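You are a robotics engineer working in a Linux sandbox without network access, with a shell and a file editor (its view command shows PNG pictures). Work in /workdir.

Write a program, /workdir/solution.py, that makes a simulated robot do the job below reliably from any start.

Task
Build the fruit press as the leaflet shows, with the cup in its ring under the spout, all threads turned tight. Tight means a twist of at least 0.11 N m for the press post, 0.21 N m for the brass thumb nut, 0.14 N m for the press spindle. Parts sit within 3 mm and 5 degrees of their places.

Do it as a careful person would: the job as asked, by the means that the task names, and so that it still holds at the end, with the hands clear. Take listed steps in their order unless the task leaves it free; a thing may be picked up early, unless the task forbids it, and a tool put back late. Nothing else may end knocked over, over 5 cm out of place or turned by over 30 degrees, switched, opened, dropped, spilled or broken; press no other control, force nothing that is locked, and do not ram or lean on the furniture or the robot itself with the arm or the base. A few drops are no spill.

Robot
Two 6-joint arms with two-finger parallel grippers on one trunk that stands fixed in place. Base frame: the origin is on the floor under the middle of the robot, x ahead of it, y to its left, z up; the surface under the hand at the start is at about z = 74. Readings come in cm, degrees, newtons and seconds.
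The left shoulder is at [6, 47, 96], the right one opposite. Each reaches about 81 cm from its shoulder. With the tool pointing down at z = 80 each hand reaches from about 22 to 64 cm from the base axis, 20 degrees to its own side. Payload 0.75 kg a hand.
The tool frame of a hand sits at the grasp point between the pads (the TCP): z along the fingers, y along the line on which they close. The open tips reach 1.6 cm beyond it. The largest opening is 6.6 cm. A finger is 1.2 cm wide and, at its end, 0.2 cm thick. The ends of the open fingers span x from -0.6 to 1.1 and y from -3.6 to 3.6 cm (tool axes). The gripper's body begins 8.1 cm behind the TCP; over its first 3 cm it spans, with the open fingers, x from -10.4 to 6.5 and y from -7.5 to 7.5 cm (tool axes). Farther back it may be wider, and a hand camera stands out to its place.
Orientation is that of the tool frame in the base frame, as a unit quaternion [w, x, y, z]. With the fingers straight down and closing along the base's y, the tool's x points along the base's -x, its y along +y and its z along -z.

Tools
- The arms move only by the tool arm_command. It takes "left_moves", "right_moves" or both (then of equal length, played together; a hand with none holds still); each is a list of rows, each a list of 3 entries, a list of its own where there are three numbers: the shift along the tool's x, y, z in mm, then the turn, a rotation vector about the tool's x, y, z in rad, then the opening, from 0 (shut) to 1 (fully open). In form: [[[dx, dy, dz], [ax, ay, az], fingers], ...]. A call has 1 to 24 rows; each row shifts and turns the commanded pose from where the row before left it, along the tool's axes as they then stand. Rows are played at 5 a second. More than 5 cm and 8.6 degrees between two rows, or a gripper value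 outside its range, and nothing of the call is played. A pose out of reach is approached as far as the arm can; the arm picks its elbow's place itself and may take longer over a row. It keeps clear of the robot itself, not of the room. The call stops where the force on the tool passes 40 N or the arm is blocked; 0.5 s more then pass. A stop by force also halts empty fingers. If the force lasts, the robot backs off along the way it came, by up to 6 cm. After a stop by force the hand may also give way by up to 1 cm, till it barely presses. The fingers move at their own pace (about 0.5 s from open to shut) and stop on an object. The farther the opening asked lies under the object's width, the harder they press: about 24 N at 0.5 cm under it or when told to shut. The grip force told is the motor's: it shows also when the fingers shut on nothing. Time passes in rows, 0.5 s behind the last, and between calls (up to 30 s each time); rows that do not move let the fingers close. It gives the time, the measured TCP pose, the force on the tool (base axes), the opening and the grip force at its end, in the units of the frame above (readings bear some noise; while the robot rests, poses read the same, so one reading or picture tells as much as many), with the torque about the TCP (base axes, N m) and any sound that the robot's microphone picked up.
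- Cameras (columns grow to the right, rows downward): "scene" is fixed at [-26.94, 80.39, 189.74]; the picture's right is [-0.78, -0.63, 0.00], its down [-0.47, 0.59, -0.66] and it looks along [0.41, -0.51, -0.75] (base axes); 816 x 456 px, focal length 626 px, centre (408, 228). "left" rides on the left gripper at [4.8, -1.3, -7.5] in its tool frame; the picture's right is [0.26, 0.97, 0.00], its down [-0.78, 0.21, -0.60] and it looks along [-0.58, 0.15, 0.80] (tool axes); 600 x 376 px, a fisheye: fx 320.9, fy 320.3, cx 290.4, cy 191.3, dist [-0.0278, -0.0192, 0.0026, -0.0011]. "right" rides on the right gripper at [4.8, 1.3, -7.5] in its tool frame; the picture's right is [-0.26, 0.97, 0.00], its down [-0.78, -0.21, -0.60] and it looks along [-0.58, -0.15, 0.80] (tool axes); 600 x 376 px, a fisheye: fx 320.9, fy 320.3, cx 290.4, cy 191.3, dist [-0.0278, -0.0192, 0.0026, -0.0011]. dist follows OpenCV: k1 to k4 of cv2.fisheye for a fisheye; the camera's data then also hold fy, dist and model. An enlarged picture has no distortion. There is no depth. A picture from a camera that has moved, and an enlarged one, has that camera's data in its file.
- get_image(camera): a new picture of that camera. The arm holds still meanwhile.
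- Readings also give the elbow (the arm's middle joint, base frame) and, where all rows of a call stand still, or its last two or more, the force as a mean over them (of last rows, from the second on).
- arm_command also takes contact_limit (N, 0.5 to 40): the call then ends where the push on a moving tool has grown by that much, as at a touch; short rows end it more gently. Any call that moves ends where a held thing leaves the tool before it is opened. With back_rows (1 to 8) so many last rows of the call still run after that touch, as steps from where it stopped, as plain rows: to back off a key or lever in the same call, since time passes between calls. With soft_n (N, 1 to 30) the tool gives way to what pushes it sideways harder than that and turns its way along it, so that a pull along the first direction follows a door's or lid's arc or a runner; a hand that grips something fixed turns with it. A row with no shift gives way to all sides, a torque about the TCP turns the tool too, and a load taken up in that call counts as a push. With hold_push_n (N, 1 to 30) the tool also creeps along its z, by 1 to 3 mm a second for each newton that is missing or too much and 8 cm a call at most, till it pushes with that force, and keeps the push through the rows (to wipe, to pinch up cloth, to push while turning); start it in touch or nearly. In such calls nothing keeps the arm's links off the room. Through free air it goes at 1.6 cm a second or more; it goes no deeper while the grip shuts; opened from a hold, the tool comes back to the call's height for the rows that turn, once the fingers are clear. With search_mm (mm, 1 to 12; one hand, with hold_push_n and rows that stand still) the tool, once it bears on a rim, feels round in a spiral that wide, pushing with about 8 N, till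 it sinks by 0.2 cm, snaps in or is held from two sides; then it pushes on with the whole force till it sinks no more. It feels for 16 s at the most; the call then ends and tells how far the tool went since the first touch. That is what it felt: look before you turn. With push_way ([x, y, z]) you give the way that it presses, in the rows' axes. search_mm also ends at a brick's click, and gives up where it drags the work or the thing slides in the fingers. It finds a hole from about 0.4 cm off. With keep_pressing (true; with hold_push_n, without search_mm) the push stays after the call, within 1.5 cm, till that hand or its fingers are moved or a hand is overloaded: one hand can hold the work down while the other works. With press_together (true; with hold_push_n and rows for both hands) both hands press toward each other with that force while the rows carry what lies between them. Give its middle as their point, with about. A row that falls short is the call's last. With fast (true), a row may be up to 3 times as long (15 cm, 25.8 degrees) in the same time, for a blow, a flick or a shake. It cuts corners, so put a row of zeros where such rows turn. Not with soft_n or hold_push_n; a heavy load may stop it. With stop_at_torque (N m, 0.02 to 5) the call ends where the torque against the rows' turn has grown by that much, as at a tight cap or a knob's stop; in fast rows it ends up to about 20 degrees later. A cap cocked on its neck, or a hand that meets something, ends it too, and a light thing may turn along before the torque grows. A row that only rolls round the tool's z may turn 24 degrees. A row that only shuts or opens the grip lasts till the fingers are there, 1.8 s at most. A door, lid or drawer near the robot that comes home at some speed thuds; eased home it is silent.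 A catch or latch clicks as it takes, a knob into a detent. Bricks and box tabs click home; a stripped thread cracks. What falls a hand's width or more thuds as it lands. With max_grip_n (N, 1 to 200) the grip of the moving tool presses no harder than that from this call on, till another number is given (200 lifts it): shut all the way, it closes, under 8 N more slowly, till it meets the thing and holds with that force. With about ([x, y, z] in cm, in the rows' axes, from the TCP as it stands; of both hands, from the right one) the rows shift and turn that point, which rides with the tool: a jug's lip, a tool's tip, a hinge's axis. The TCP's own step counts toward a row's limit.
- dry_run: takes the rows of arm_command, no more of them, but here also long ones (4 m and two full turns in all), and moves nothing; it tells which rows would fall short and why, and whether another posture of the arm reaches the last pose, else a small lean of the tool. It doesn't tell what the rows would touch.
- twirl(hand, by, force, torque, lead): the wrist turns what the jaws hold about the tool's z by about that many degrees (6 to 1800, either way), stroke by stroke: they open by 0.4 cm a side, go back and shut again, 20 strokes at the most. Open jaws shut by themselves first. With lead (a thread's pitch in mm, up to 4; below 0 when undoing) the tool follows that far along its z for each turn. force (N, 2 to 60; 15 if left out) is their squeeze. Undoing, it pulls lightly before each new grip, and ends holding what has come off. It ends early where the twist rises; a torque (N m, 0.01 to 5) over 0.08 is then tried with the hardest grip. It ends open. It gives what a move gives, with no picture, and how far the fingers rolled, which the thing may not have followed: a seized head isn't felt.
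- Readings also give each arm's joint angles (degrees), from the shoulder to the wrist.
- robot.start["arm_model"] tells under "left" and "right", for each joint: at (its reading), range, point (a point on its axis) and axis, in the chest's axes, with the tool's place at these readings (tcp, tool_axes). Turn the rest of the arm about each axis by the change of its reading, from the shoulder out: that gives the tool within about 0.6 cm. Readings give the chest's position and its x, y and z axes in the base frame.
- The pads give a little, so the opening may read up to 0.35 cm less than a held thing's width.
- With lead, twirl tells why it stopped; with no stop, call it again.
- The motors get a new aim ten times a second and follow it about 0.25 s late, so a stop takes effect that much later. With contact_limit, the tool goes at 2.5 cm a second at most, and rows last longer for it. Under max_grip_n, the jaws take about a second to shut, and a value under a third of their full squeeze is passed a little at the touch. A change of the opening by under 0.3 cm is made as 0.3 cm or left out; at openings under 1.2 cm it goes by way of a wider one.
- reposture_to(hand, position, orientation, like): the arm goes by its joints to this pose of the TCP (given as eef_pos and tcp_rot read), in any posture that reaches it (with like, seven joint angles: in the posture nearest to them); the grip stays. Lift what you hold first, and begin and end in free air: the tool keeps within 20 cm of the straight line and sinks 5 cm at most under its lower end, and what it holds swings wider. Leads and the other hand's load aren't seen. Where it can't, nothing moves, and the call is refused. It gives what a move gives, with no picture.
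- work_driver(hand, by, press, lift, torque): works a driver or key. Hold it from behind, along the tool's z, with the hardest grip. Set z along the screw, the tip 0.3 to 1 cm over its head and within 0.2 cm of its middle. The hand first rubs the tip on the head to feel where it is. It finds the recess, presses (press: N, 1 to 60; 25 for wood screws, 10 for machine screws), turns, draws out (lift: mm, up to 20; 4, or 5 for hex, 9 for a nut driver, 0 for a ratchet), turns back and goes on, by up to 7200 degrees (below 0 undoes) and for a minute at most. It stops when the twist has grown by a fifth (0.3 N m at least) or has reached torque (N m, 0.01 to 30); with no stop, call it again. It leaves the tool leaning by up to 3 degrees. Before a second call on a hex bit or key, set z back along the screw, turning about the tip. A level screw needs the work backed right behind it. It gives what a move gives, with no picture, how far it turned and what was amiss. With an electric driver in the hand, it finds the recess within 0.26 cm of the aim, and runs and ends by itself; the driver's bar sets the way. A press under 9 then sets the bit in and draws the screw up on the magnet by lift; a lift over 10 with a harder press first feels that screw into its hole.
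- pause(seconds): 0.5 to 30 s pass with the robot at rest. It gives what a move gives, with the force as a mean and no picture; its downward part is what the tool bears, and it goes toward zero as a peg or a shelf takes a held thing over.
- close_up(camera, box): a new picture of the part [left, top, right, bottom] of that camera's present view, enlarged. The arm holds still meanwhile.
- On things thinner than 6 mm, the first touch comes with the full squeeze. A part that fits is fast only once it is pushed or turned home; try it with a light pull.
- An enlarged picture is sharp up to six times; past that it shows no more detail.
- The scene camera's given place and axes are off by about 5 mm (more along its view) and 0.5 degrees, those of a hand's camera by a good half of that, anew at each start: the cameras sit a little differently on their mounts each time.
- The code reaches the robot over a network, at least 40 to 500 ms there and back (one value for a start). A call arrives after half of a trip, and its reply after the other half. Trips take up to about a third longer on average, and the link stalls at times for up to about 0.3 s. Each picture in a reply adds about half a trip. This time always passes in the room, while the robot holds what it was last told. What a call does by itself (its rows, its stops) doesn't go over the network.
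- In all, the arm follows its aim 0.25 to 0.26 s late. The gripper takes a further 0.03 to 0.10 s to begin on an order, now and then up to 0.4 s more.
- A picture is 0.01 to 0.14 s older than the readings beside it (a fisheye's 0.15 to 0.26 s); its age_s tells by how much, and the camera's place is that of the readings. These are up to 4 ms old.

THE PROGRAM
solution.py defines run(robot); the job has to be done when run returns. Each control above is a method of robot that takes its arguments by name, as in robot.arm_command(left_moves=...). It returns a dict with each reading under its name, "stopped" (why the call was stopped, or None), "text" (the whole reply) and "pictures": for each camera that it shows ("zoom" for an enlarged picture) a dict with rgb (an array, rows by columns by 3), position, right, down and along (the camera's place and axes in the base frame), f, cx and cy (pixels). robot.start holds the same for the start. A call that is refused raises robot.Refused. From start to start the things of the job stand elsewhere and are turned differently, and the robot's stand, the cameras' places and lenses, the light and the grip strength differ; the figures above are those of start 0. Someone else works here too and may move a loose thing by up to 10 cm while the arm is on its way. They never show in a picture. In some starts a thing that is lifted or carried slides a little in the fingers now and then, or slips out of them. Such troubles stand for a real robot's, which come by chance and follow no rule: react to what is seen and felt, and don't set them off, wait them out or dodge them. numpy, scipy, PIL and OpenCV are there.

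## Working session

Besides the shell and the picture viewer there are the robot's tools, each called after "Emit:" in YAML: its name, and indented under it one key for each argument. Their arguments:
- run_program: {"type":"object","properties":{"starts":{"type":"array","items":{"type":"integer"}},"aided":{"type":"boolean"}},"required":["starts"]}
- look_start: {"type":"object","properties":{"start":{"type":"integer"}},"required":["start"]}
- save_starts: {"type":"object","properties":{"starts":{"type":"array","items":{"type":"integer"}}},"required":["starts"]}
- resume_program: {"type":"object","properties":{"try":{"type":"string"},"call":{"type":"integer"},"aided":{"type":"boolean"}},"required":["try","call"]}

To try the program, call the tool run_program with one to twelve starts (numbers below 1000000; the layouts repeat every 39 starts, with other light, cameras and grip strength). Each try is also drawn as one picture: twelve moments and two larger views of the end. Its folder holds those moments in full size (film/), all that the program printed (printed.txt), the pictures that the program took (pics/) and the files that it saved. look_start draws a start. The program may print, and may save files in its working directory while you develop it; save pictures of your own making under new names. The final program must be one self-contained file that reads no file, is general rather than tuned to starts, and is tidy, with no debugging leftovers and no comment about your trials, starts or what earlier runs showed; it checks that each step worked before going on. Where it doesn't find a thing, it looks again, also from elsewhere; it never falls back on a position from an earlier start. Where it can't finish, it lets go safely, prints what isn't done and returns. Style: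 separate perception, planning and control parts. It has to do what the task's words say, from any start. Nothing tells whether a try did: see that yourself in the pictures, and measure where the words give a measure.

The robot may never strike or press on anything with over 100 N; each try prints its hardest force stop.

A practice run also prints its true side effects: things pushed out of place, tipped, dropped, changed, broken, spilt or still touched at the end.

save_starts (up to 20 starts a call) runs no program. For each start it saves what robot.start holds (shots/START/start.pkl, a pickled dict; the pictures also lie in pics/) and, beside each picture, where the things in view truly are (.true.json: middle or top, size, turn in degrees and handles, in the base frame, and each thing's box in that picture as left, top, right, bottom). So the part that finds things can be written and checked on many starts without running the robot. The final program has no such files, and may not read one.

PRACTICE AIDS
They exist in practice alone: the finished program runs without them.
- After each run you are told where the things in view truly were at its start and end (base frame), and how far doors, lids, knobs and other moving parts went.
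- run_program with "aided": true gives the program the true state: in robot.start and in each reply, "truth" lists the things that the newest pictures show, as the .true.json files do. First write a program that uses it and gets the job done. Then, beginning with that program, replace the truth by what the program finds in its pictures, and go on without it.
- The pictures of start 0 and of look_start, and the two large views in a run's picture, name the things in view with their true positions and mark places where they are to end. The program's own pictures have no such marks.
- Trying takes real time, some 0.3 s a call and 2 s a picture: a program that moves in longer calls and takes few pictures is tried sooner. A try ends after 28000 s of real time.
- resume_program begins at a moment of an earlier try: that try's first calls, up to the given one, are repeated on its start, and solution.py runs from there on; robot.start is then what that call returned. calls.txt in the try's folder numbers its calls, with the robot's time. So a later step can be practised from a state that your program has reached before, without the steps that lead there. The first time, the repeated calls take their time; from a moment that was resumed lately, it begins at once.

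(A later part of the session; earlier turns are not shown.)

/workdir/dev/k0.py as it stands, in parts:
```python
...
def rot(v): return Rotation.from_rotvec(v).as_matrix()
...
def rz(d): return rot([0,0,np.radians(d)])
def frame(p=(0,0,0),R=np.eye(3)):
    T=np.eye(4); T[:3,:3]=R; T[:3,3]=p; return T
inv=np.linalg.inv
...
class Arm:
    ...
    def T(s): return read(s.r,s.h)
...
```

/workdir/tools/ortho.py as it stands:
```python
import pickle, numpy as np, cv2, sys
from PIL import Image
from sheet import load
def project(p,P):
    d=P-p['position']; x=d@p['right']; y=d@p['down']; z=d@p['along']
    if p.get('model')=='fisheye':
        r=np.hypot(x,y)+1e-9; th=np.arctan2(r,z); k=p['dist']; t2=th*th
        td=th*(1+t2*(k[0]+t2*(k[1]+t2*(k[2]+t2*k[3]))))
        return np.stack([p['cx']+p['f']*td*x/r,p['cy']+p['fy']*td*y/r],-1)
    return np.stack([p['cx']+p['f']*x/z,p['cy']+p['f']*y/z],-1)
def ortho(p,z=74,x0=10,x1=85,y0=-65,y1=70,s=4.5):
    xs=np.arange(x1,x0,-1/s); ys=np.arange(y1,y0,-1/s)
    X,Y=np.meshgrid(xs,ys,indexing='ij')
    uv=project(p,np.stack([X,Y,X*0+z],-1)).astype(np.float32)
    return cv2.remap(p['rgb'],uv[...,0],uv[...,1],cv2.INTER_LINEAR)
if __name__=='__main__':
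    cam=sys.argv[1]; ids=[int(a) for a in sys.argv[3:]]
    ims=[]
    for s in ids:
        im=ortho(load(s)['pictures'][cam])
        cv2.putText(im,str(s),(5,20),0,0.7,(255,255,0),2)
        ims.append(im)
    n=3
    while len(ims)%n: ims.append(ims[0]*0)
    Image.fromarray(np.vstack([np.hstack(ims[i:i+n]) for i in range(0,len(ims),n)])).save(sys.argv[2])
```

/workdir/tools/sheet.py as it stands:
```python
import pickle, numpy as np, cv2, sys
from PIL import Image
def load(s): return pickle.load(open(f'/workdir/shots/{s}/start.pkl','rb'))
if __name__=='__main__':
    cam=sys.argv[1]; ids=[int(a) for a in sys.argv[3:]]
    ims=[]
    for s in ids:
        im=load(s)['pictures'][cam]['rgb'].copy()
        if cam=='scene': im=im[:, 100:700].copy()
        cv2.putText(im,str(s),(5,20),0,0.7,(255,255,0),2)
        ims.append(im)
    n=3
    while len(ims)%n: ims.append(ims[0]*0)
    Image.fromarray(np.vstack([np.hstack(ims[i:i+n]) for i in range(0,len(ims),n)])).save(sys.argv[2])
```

```bash
cd /workdir; cat > tools/mont.py <<'E'
import pickle,numpy as np,cv2,sys
from PIL import Image
def mont(ims,out,n=3,scale=1.0,labels=None):
    ims=[np.ascontiguousarray(i) for i in ims]
    if scale!=1: ims=[cv2.resize(i,None,fx=scale,fy=scale,interpolation=cv2.INTER_AREA if scale<1 else cv2.INTER_CUBIC) for i in ims]
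    H=max(i.shape[0] for i in ims); W=max(i.shape[1] for i in ims)
    o=np.zeros((H*((len(ims)+n-1)//n),W*min(n,len(ims)),3),np.uint8)
    for k,i in enumerate(ims):
        i=i.copy()
        if labels is not None: cv2.putText(i,str(labels[k]),(4,16),0,0.55,(0,0,0),3); cv2.putText(i,str(labels[k]),(4,16),0,0.55,(255,255,0),1)
        o[k//n*H:k//n*H+i.shape[0],k%n*W:k%n*W+i.shape[1]]=i
    Image.fromarray(o).save(out)
if __name__=='__main__':
    L=pickle.load(open(sys.argv[1],'rb')); ids=[int(a) for a in sys.argv[5:]]
    mont([L[i]['pic']['rgb'] for i in ids],sys.argv[2],int(sys.argv[3]),float(sys.argv[4]),[f"{i} {L[i]['tag']}" for i in ids])
E
python3 -c "
import pickle
L=pickle.load(open('runs/006_start34/log.pkl','rb'))
print([(i,l['tag']) for i,l in enumerate(L)])"
python3 tools/mont.py runs/006_start34/log.pkl view/a.png 3 1 0 8 10 12 14 15
```

```text
[(0, 'base 0 0 14 0'), (1, 'base 0 0 14 90'), (2, 'base 0 0 14 -90'), (3, 'base 0 0 14 160'), (4, 'base 0 0 14 -160'), (5, 'base 0 0 22 0'), (6, 'base 0 20 16 0'), (7, 'base 0 40 18 0'), (8, 'base 0 40 18 160'), (9, 'base 0 40 18 -160'), (10, 'base 0 40 18 90'), (11, 'base 0 40 18 -90'), (12, 'base 60 35 18 0'), (13, 'base -60 35 18 0'), (14, 'base 0 0 9 0'), (15, 'base 0 0 9 60'), (16, 'base 0 -20 16 0'), (17, 'stave'), (18, 'stave'), (19, 'stave'), (20, 'stave'), (21, 'ram'), (22, 'ram'), (23, 'ram'), (24, 'ram'), (25, 'cup'), (26, 'cup'), (27, 'cup'), (28, 'cup'), (29, 'hoop'), (30, 'hoop'), (31, 'hoop'), (32, 'hoop'), (33, 'yoke'), (34, 'yoke'), (35, 'yoke'), (36, 'yoke'), (37, 'rack'), (38, 'rack'), (39, 'rack'), (40, 'rack'), (41, 'spindle'), (42, 'spindle'), (43, 'spindle'), (44, 'spindle'), (45, 'leaf'), (46, 'leaf'), (47, 'leaf'), (48, 'leaf'), (49, 'leaf')]
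```

View /workdir/view/a.png

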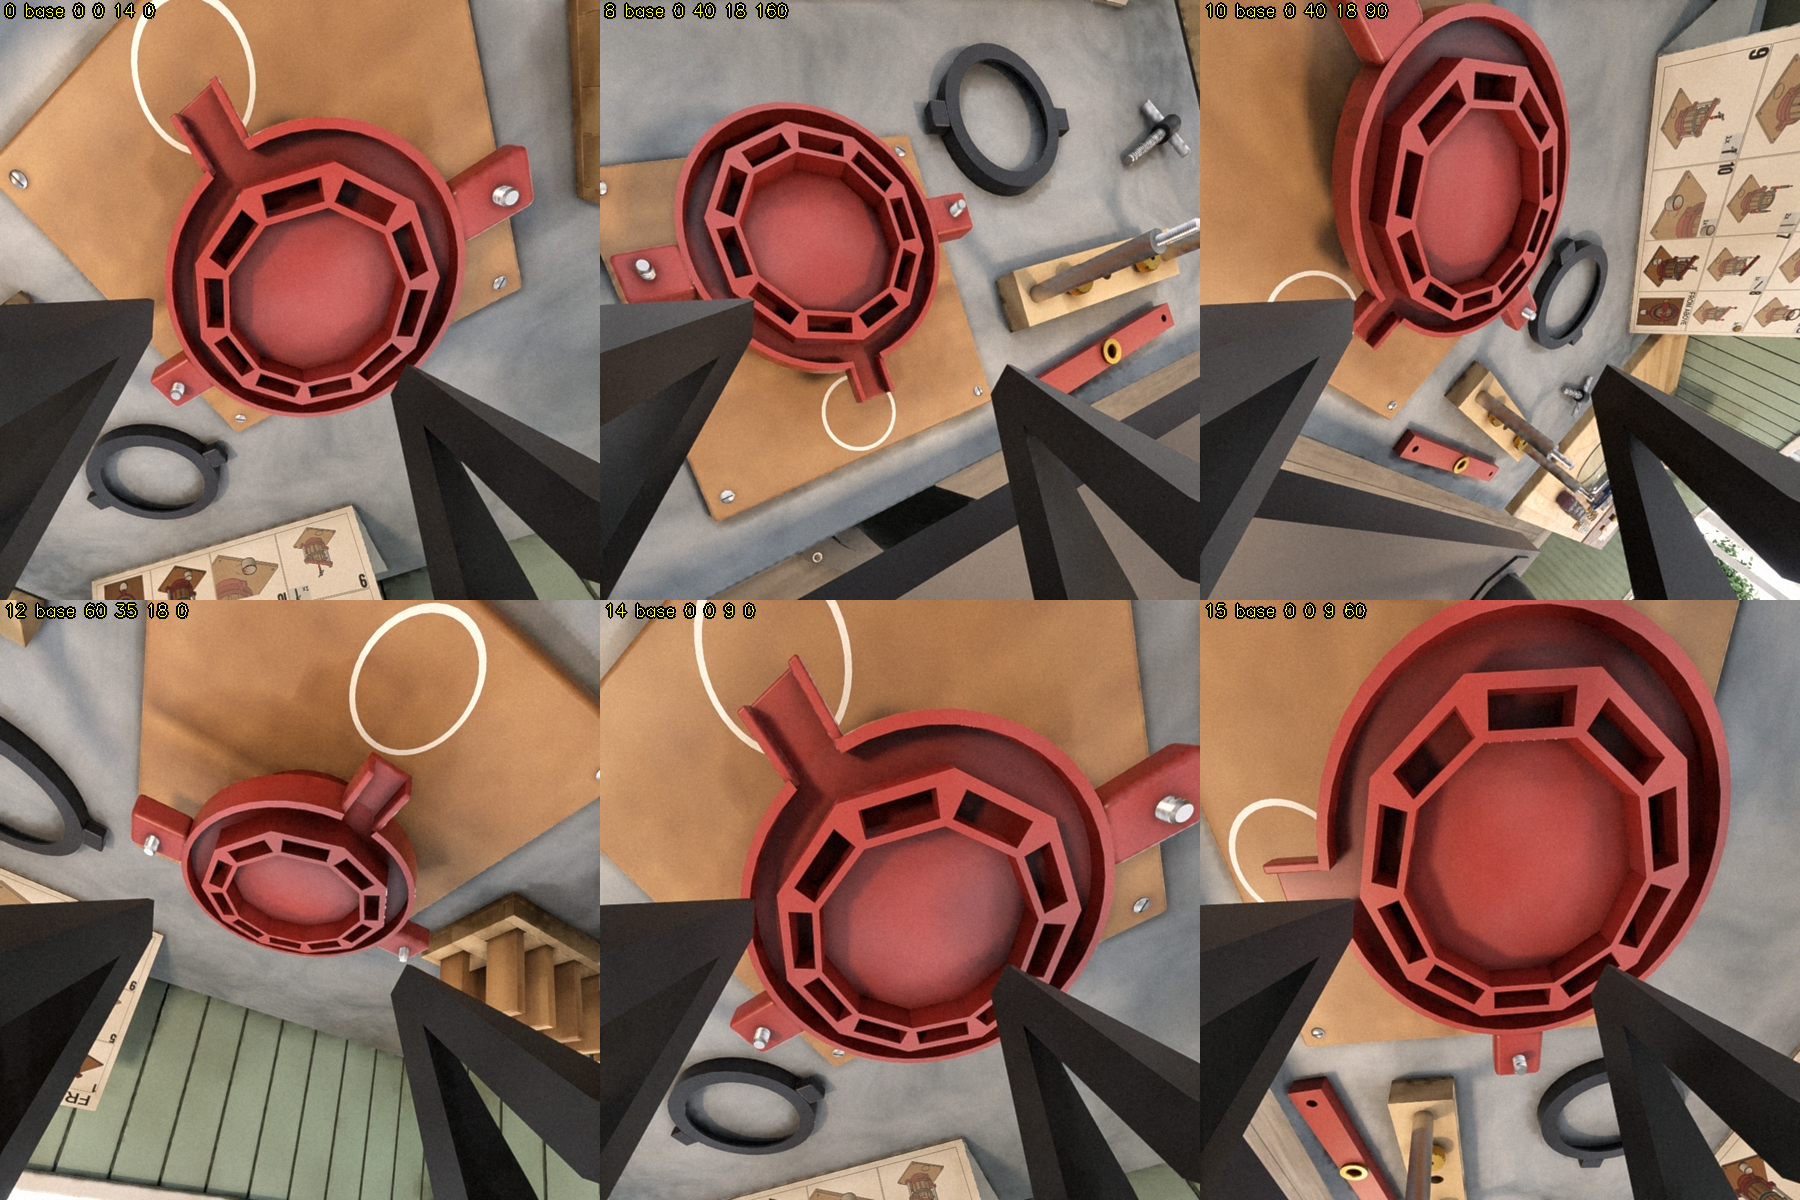

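```bash
cd /workdir; python3 tools/mont.py runs/006_start34/log.pkl view/a.png 3 1 17 19 23 27 29 32;  python3 tools/mont.py runs/006_start34/log.pkl view/b.png 3 1 35 38 40 41 44 45
```

```text
(no output)
```

View /workdir/view/a.png

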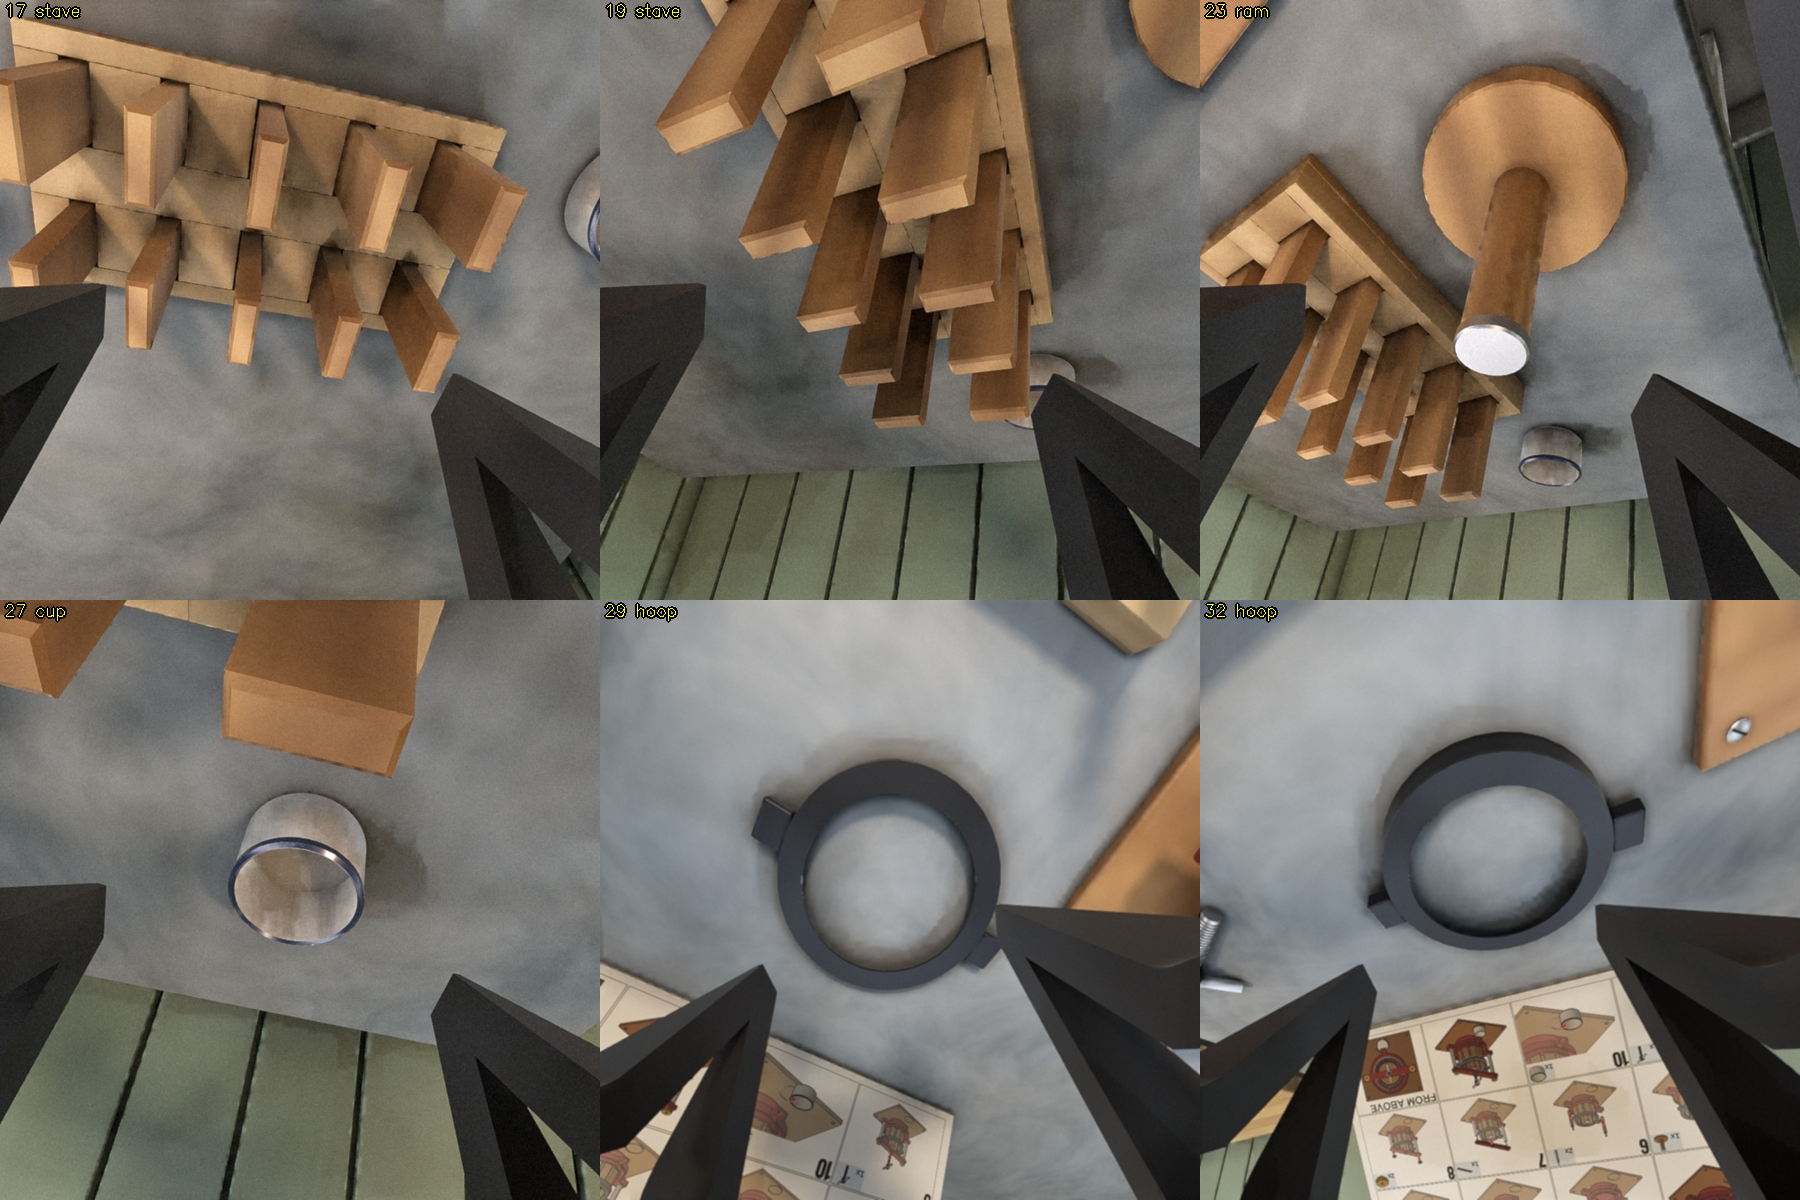

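View /workdir/view/b.png

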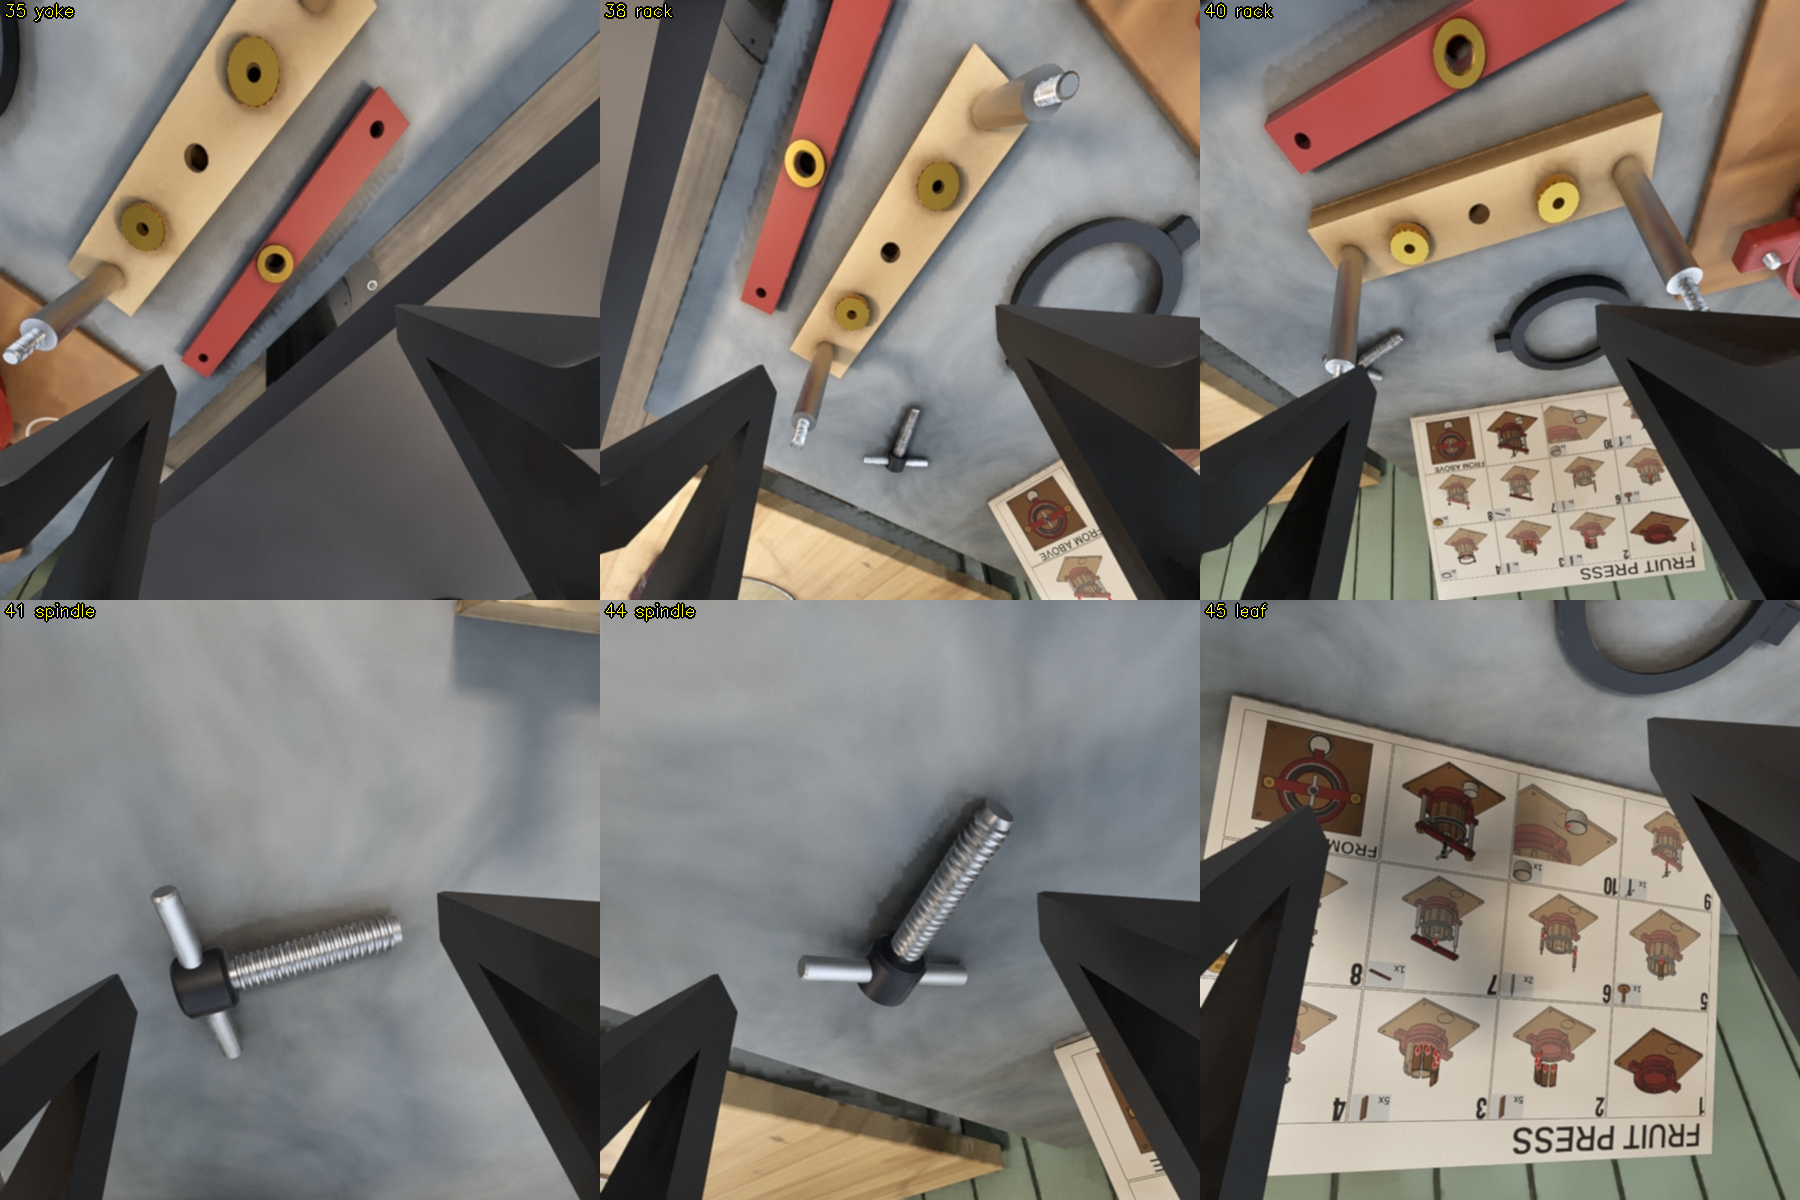

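```bash
cd /workdir; python3 - <<'E'
import pickle,sys,numpy as np
sys.path.insert(0,'tools')
from mont import mont
L=pickle.load(open('runs/006_start34/log.pkl','rb'))
mont([L[i]['pic']['rgb'][::-1,::-1] for i in (49,48,47,46)],'view/a.png',2,1.25)
E
```

```text
(no output)
```

View /workdir/view/a.png

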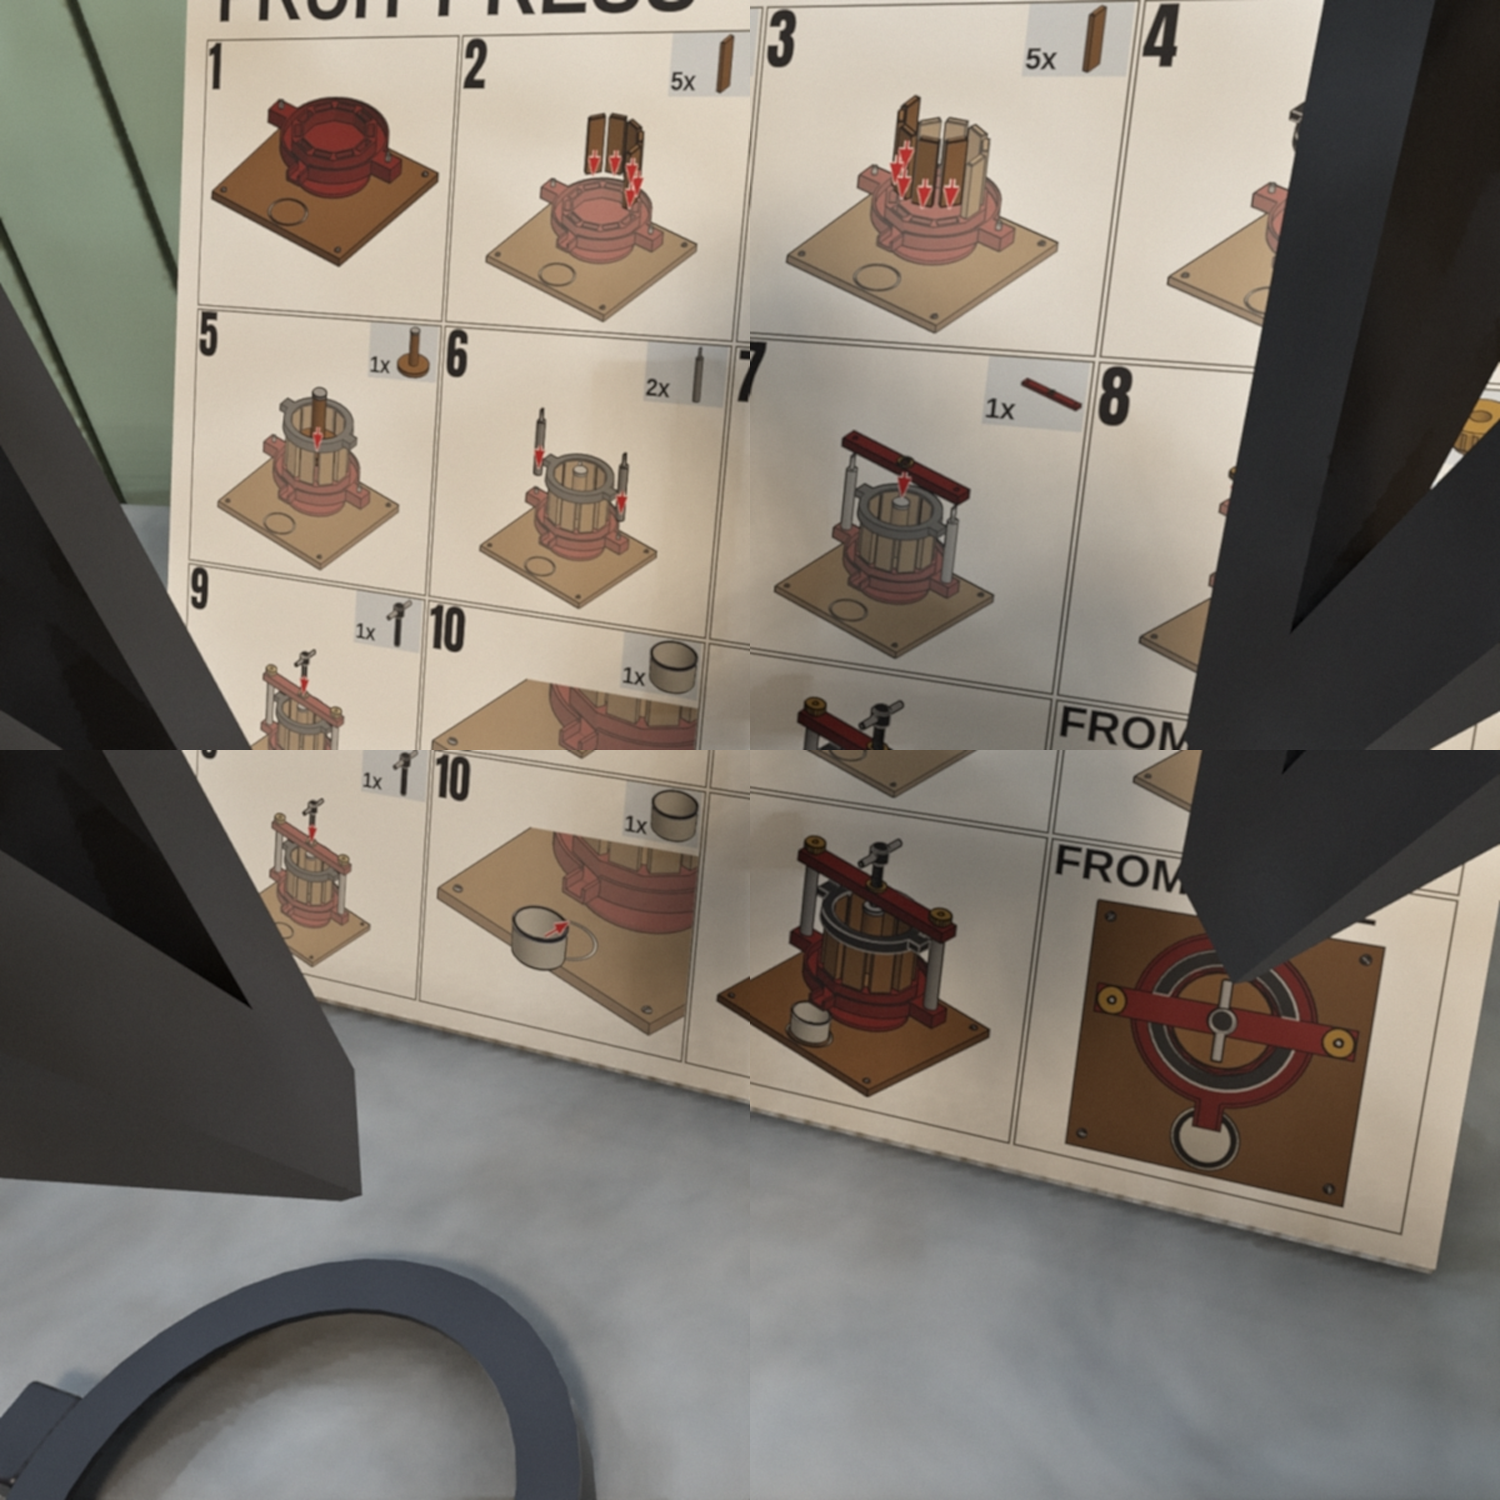

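```bash
cd /workdir
cat > tools/ba0.py <<'E'
import pickle,sys,numpy as np,cv2
sys.path.insert(0,'/workdir/dev'); sys.path.insert(0,'/workdir/tools')
from k0 import *
from ortho import project
from mont import mont
L=pickle.load(open('/workdir/runs/006_start34/log.pkl','rb'))
def rect(p,c,z,half=16,s=22):
    xs=np.arange(c[0]+half,c[0]-half,-1/s); ys=np.arange(c[1]+half,c[1]-half,-1/s)
    X,Y=np.meshgrid(xs,ys,indexing='ij')
    uv=project(p,np.stack([X,Y,X*0+z],-1)).astype(np.float32)
    return cv2.remap(p['rgb'],uv[...,0],uv[...,1],cv2.INTER_LINEAR)
def ray(p,u,v):
    d=p['along']+p['right']*(u-p['cx'])/p['f']+p['down']*(v-p['cy'])/p['f']; return d/np.linalg.norm(d)
pts={ 'studL':{0:(506,196),8:(44,265),12:(405,355),14:(574,210)},
 'studR':{0:(177,391),8:(357,207),10:(327,314),12:(149,248),14:(161,439),15:(320,464)},
 'scrNR':{0:(18,178),8:(378,391),10:(191,405),15:(118,432)},
 'scrFL':{0:(500,283),8:(3,188),14:(542,305)},
 'scrFR':{0:(240,418),8:(301,152),14:(238,453)},
 'scrNL':{8:(127,496),12:(599,175)},
 'v198':{0:(249,185),8:(232,338)},
}
for k,o in pts.items():
    A=np.zeros((3,3));b=np.zeros(3)
    for i,(u,v) in o.items():
        p=L[i]['pic']; d=ray(p,u,v); M=np.eye(3)-np.outer(d,d); A+=M; b+=M@p['position']
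    X=np.linalg.solve(A,b); print(k,X.round(2),[(project(L[i]['pic'],X)-uv).round(0) for i,uv in o.items()])
mont([rect(L[i]['pic'],[37,14],82) for i in (8,5)],'/workdir/view/a.png',2)
E
python3 tools/ba0.py
```

```text
studL [40.02 27.13 81.86] [array([ 8., -1.]), array([ 2., 14.]), array([-12.,   0.]), array([ 9., -8.])]
studR [40.7   5.71 81.73] [array([12.,  1.]), array([5., 6.]), array([4., 7.]), array([-13.,   0.]), array([10., -5.]), array([-4., -8.])]
scrNR [25.93  3.53 75.51] [array([15., 11.]), array([4., 5.]), array([1., 7.]), array([ 2., -6.])]
scrFL [48.25 28.19 75.14] [array([2., 2.]), array([2., 3.]), array([-1., -0.])]
scrFR [50.65  2.48 71.96] [array([3., 3.]), array([3., 2.]), array([ 0., -4.])]
scrNL [25.61 28.09 75.89] [array([-2.,  6.]), array([-10.,   2.])]
v198 [34.04 15.79 74.98] [array([13., 13.]), array([ 8., 11.])]
```

View /workdir/view/a.png

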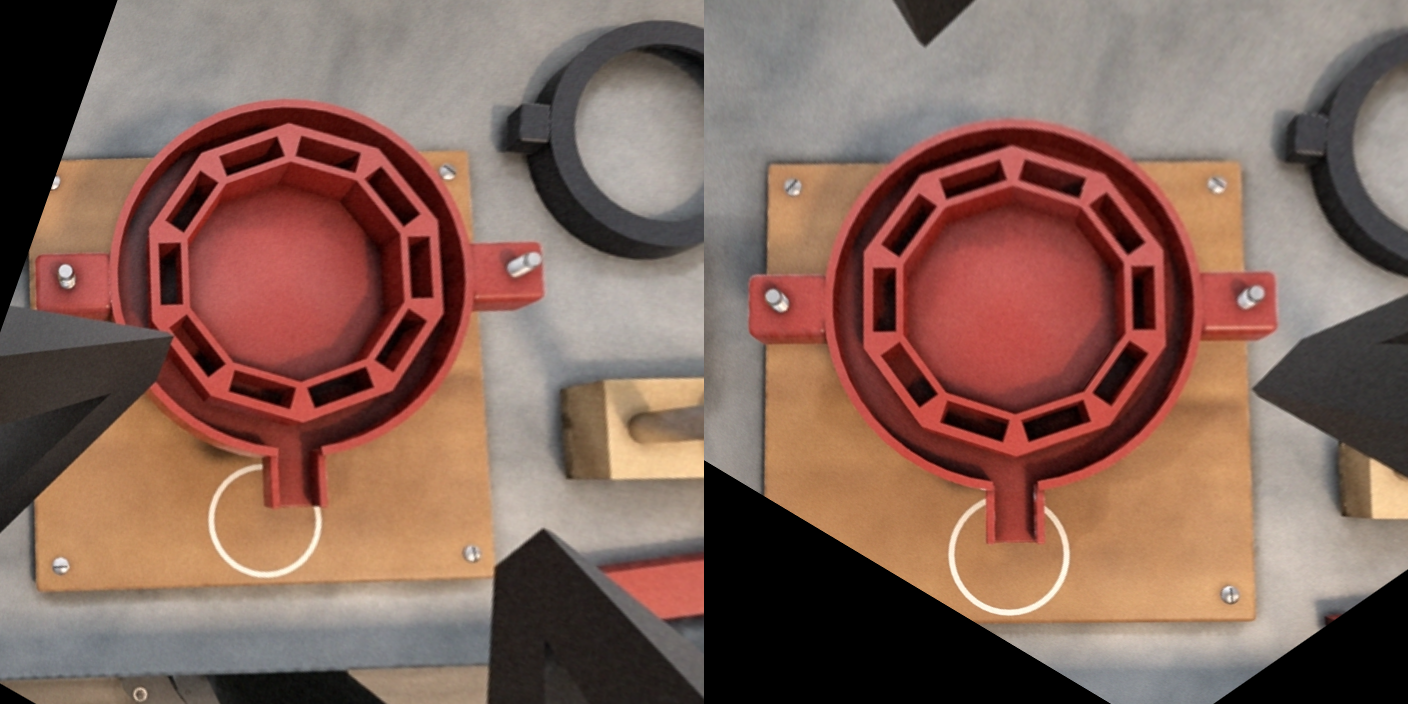

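```bash
cd /workdir
cat > dev/m0.py <<'E'
"""measuring tool: parametric edge models, bundle adjustment"""
import sys,pickle,numpy as np,cv2
sys.path.insert(0,'/workdir/dev'); sys.path.insert(0,'/workdir/tools')
from k0 import *
from mont import mont
from scipy.optimize import least_squares
class Cam:
    def __init__(s,p):
        R=np.stack([p['right'],p['down'],p['along']],1); U,_,V=np.linalg.svd(R)
        s.T=frame(p['position'],U@V); s.f,s.c=p['f'],np.array([p['cx'],p['cy']])-0.5; s.rgb=p['rgb']
        s.im=cv2.GaussianBlur(p['rgb'].astype(np.float32),(0,0),0.8)
    def proj(s,M,P):
        X=P@M[:3,:3].T+M[:3,3]; return X[:,:2]/X[:,2:]*s.f+s.c
def prism(poly,z0,z1):
    poly=np.array(poly,float); e=np.roll(poly,-1,0)-poly; n=np.stack([e[:,1],-e[:,0],0*e[:,0]],1); n/=np.linalg.norm(n,axis=1)[:,None]
    H=np.c_[n,-(n[:,:2]*poly).sum(1)]
    if (H@[*poly.mean(0),0,1]).max()>0: H=-H
    return np.vstack([H,[0,0,1,-z1],[0,0,-1,z0]])
def rect(x0,x1,y0,y1): return np.array([[x0,y0],[x1,y0],[x1,y1],[x0,y1]],float)
def ngon(r,n,c=(0,0),a0=0):
    a=np.radians(a0)+np.arange(n)*2*np.pi/n; return np.c_[np.cos(a),np.sin(a)]*r+c
def rot2(P,d): return P@rz(d)[:2,:2].T
class Model:
    def __init__(s): s.P=[];s.D=[];s.pol=[];s.tag=[];s.solids=[]
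    def add(s,P,D,pol,tag): s.P.append(P); s.D.append(D); s.pol+= [pol]*len(P); s.tag+=[tag]*len(P)
    def seg(s,a,b,n=6,pol=0,tag=''):
        a,b=np.array(a,float),np.array(b,float); t=(np.arange(n)+1)[:,None]/(n+1)
        s.add(a+(b-a)*t,np.tile((b-a)/np.linalg.norm(b-a),(n,1)),pol,tag)
    def poly(s,Q,z,n=6,pol=0,tag=''):
        for a,b in zip(Q,np.roll(Q,-1,0)): s.seg([*a,z],[*b,z],n,pol,tag)
    def circ(s,r,z,c=(0,0),n=40,pol=0,a=(0,360),tag='',T=np.eye(4)):
        t=np.radians(a[0]+(a[1]-a[0])*(np.arange(n)+.5)/n)
        s.add(np.c_[c[0]+r*np.cos(t),c[1]+r*np.sin(t),t*0+z]@T[:3,:3].T+T[:3,3],np.c_[-np.sin(t),np.cos(t),t*0]@T[:3,:3].T,pol,tag)
    def cyl(s,eye,r,z0,z1,c=(0,0),n=8,tag='',T=np.eye(4),solid=True):
        e=(inv(T)@[*eye,1])[:3]; v=e[:2]-c; d=np.linalg.norm(v); a=np.arctan2(v[1],v[0]); b=np.arccos(min(r/d,1))
        for sg in (1,-1):
            p=np.array(c)+r*np.array([np.cos(a+sg*b),np.sin(a+sg*b)]); s.seg((T@[*p,z0,1])[:3],(T@[*p,z1,1])[:3],n,0,tag)
        if solid: s.solids.append(prism(ngon(r,16,c),z0,z1)@inv(T))
    def box(s,Q,z0,z1,n=6,tag='',bottom=True):
        s.poly(Q,z1,n,0,tag); s.solids.append(prism(Q,z0,z1))
        if bottom: s.poly(Q,z0,n,0,tag)
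        for p in Q: s.seg([*p,z0],[*p,z1],max(2,n//2),0,tag)
    def done(s): s.P=np.vstack(s.P); s.D=np.vstack(s.D); s.pol=np.array(s.pol); s.tag=np.array(s.tag); return s
def hidden(eye,P,solids):
    h=np.zeros(len(P),bool)
    for H in solids:
        a=H[:,:3]@eye+H[:,3]+0.02; b=(P-eye)@H[:,:3].T
        with np.errstate(all='ignore'): t=-a/b
        h|=np.where(b<0,t,0).max(1).clip(0)<np.where(b>=0,t,1).min(1).clip(None,1)
    return h
def measure(cam,M,m,rng,mask=None):
    eye=inv(M)[:3,3]; uv=cam.proj(M,m.P); t=cam.proj(M,m.P+0.01*m.D)-uv; t/=np.linalg.norm(t,axis=1)[:,None]; n=np.c_[t[:,1],-t[:,0]]
    Hh,W=cam.im.shape[:2]
    ok=~hidden(eye,m.P,m.solids)&(uv>3).all(1)&(uv[:,0]<W-4)&(uv[:,1]<Hh-4)&((m.P@M[2,:3]+M[2,3])>1)
    if mask is not None: ok[ok]&=~mask[uv[ok,1].astype(int),uv[ok,0].astype(int)]
    ss=np.arange(-rng-1,rng+1.01,0.5); pr=0
    for o in (-1.5,0,1.5):
        X=(uv[:,None]+n[:,None]*ss[None,:,None]+t[:,None]*o).astype(np.float32); pr=pr+cv2.remap(cam.im,X[...,0],X[...,1],cv2.INTER_LINEAR,borderMode=cv2.BORDER_REPLICATE)/3
    g=pr[:,2:]-pr[:,:-2]; ss=ss[1:-1]; r=np.linalg.norm(g,axis=2); r=np.where(m.pol[:,None]*g[...,0]<0,0,r)
    pk=np.zeros_like(r,bool); pk[:,1:-1]=(r[:,1:-1]>=r[:,2:])&(r[:,1:-1]>=r[:,:-2])
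    sc=pk*np.sqrt(r)*np.exp(-0.5*(ss/(rng*0.8))**2); k=sc.argmax(1).clip(1,len(ss)-2); i=np.arange(len(k))
    a,b,c=r[i,k-1],r[i,k],r[i,k+1]; off=ss[k]+0.25*(a-c)/np.minimum(a-2*b+c,-1e-6)
    ok&=(b>2.5)&(sc.max(1)>0)
    return ok,uv+n*off.clip(-rng-1,rng+1)[:,None],n,np.minimum(b/10,1)
def coarse(cam,M,m,R=70,angs=(-4,-2,0,2,4)):
    im=cv2.GaussianBlur(cam.im,(0,0),1.0); gx=cv2.Sobel(im,-1,1,0)/8; gy=cv2.Sobel(im,-1,0,1)/8
    best=(-1,)
    vis=~hidden(inv(M)[:3,3],m.P,m.solids); P,D,pol=m.P[vis],m.D[vis],m.pol[vis]
    A=np.arange(16)*np.pi/8; maps=[]
    for a in A:
        g=gx*np.cos(a)+gy*np.sin(a); r=np.linalg.norm(g,axis=2); r=r/(r+4)
        maps.append((np.pad(r,R*2),np.pad(r*np.sign(g[...,0]),R*2)))
    c=P.mean(0)@M[:3,:3].T+M[:3,3]; c/=np.linalg.norm(c)
    for an in angs:
        M1=frame(R=rot(c*np.radians(an)))@M
        uv=cam.proj(M1,P); t=cam.proj(M1,P+0.01*D)-uv; k=np.round(np.arctan2(-t[:,0],t[:,1])/(np.pi/8)).astype(int)%16
        S=np.zeros((2*R+1,2*R+1),np.float32)
        for (u,v),kk,p in zip(np.round(uv).astype(int),k,pol):
            if -R<=u<im.shape[1]+R-1 and -R<=v<im.shape[0]+R-1: S+=(p or 1)*maps[kk][p!=0][v+R:v+3*R+1,u+R:u+3*R+1]
        if S.max()>best[0]: j=np.unravel_index(S.argmax(),S.shape); best=(S.max(),M1,np.array([j[1]-R,j[0]-R]))
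    _,M1,d=best; c2=np.r_[c[:2]/c[2]+d/cam.f,1]; c2/=np.linalg.norm(c2)
    return frame(R=rot(np.cross(c,c2)))@M1
def delta(x): return frame(x[:3],rot(x[3:6]*0.1))
def bundle(cams,Ms,make,par,free,ranges=(6,4,3,2,2),masks=None,prior=0.05,joint=False):
    par=dict(par); Ms=list(Ms)
    for rng in ranges:
        eyes=[inv(M)[:3,3] for M in Ms]
        for it in range(2):
            N=len(free)+6*len(cams); A=np.zeros((N,N)); B=np.zeros(N); stats=[]
            for i,(cam,M) in enumerate(zip(cams,Ms)):
                m=make(par,eyes[i]); ok,X,n,w=measure(cam,M,m,rng,None if masks is None else masks[i])
                f=lambda M,P:((cam.proj(M,P[ok])-X[ok])*n[ok]).sum(1)
                r=f(M,m.P); J=np.zeros((len(r),N))
                for k,name in enumerate(free): J[:,k]=(f(M,make({**par,name:par[name]+1e-3},eyes[i]).P)-r)/1e-3
                o=len(free)+(0 if joint else 6*i)
                for k in range(6): J[:,o+k]=(f(M@delta(np.eye(6)[k]*1e-3),m.P)-r)/1e-3
                W=w[ok]/(1+(r/(rng*0.3))**2)**2
                A+=J.T@(J*W[:,None]); B+=J.T@(W*r); stats.append((m.tag[ok],r))
            A+=np.eye(N)*prior; x=-np.linalg.solve(A,B)
            for k,name in enumerate(free): par[name]+=x[k]
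            Ms=[M@delta(x[len(free)+(0 if joint else 6*i):][:6]) for i,M in enumerate(Ms)]
    sd=np.sqrt(np.diag(inv(A)))[:len(free)]*0.5
    return par,Ms,stats,dict(zip(free,sd))
def draw(cam,M,m,s=1.0):
    im=cv2.resize(cam.rgb,None,fx=s,fy=s,interpolation=cv2.INTER_CUBIC); v=~hidden(inv(M)[:3,3],m.P,m.solids)
    for u in (cam.proj(M,m.P[v])+0.5)*s-0.5:
        if np.abs(u).max()<5000: cv2.circle(im,tuple(np.round(u*16).astype(int)),12,(0,255,255),-1,cv2.LINE_AA,4)
    return im
E
cat > dev/m_base.py <<'E'
from m0 import *
par=dict(Ro=8.5,Ri=8.15,zr=8.0,ao=6.7,ai=5.05,s0=5.3,s1=6.4,sw=1.5,zs=8.0,zf=6.0,bx0=-15.5,bx1=10.8,by=13.6,zb=1.0,rx=-12,r0=3.0,r1=3.3,ly=12.3,lw=1.4,zl=7.0,sy=10.9,sr=0.4,zt=8.0,spx=-11.2,spw=1.3,spi=1.0,zp=7.2,zbot=5.3,scx0=-14,scx1=9.3,scy=12.1,scr=0.5,zlb=5.3,spz=5.6)
def make(p,eye):
    globals().update(p); m=Model(); c=np.cos(np.pi/10)
    m.circ(Ro,zr,n=70,a=(-165,165),tag='Ro'); m.circ(Ri,zr,n=70,a=(-165,165),pol=-1,tag='Ri')
    m.circ(Ro,zbot,n=50,a=(-165,165),tag='bot')
    m.poly(ngon(ao/c,10),zs,6,1,'ao'); m.poly(ngon(ai/c,10),zs,6,-1,'ai'); m.poly(ngon(ai/c,10),zf,4,1,'floor')
    for k in range(10):
        Q=rot2(rect(s0,s1,-sw,sw),18+36*k)
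        for j in range(4): m.seg([*Q[j],zs],[*Q[(j+1)%4],zs],(2,6)[j%2],-1,'slot%d'%j)
        t=np.tan(np.pi/10); m.solids.append(prism(rot2(np.array([[ai,-ai*t],[ao,-ao*t],[ao,ao*t],[ai,ai*t]]),18+36*k),zf,zs))
    for k in range(24):
        if k not in (11,12): m.solids.append(prism(np.vstack([ngon(Ri+.08,24)[[k,(k+1)%24]],ngon(Ro,24)[[(k+1)%24,k]]]),zbot,zr))
    m.solids.append(prism(ngon(Ro,24),zbot,zf)); m.solids.append(prism(ngon(6.5,24),zb,zbot))
    m.poly(rect(bx0,bx1,-by,by),zb,20,0,'board')
    m.circ(r0,zb,(rx,0),24,-1,tag='ring0'); m.circ(r1,zb,(rx,0),24,1,tag='ring1')
    for s in (1,-1):
        for e in (1,-1): m.seg([e*lw,s*8.7,zl],[e*lw,s*ly,zl],6,tag='lugs'); m.seg([e*lw,s*8.7,zlb],[e*lw,s*ly,zlb],4,tag='lugb')
        m.seg([-lw,s*ly,zl],[lw,s*ly,zl],5,tag='luge'); m.solids.append(prism(rect(-lw,lw,s*8.3,s*ly),zlb,zl))
        m.circ(sr-.08,zt,(0,s*sy),8,tag='studtop'); m.cyl(eye,sr,zl,zt-.1,(0,s*sy),3,'stud')
        m.seg([-8.7,s*spw,zp],[spx,s*spw,zp],6,tag='spo'); m.seg([-8.7,s*spi,zp],[spx,s*spi,zp],6,tag='spi')
        for x in (scx0,scx1): m.circ(scr,zb+.1,(x,s*scy),8,tag='screw')
    m.seg([spx,-spi,spz],[spx,spi,spz],5,tag='spe')
    m.solids.append(prism(rect(spx,-8,-spw,spw),zbot,spz))
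    return m.done()
if __name__=='__main__':
    L=pickle.load(open('/workdir/runs/006_start34/log.pkl','rb'))[:17]
    cams=[Cam(l['pic']) for l in L]; B=frame([39.6,16.2,74])
    Ms=[]
    for c in cams:
        M=inv(c.T)@B; m=make(par,inv(M)[:3,3]); k=np.isin(m.tag,['Ro','Ri','ao','ai','slot1','slot3','spo','lugs','luge'])
        m.P,m.D,m.pol=m.P[k],m.D[k],m.pol[k]; Ms.append(coarse(c,M,m,R=50))
    _,Ms,_,_=bundle(cams,Ms,make,par,[],(8,6,4,3))
    pickle.dump(Ms,open('/workdir/dev/Ms.pkl','wb'))
    mont([draw(cams[i],Ms[i],make(par,inv(Ms[i])[:3,3])) for i in (0,8,10,12,14,7)],'/workdir/view/a.png')
E
cd dev; time python3 m_base.py
```

```text
Traceback (most recent call last):
  File "/workdir/dev/m_base.py", line 32, in <module>
    m.P,m.D,m.pol=m.P[k],m.D[k],m.pol[k]; Ms.append(coarse(c,M,m,R=50))
                                                    ~~~~~~^^^^^^^^^^^^
  File "/workdir/dev/m0.py", line 79, in coarse
    if -R<=u<im.shape[1]+R-1 and -R<=v<im.shape[0]+R-1: S+=(p or 1)*maps[kk][p!=0][v+R:v+3*R+1,u+R:u+3*R+1]
                                                                    ~~~~~~~~^^^^^^
TypeError: tuple indices must be integers or slices, not numpy.bool

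real	0m0.881s
user	0m0.704s
sys	0m0.302s
```

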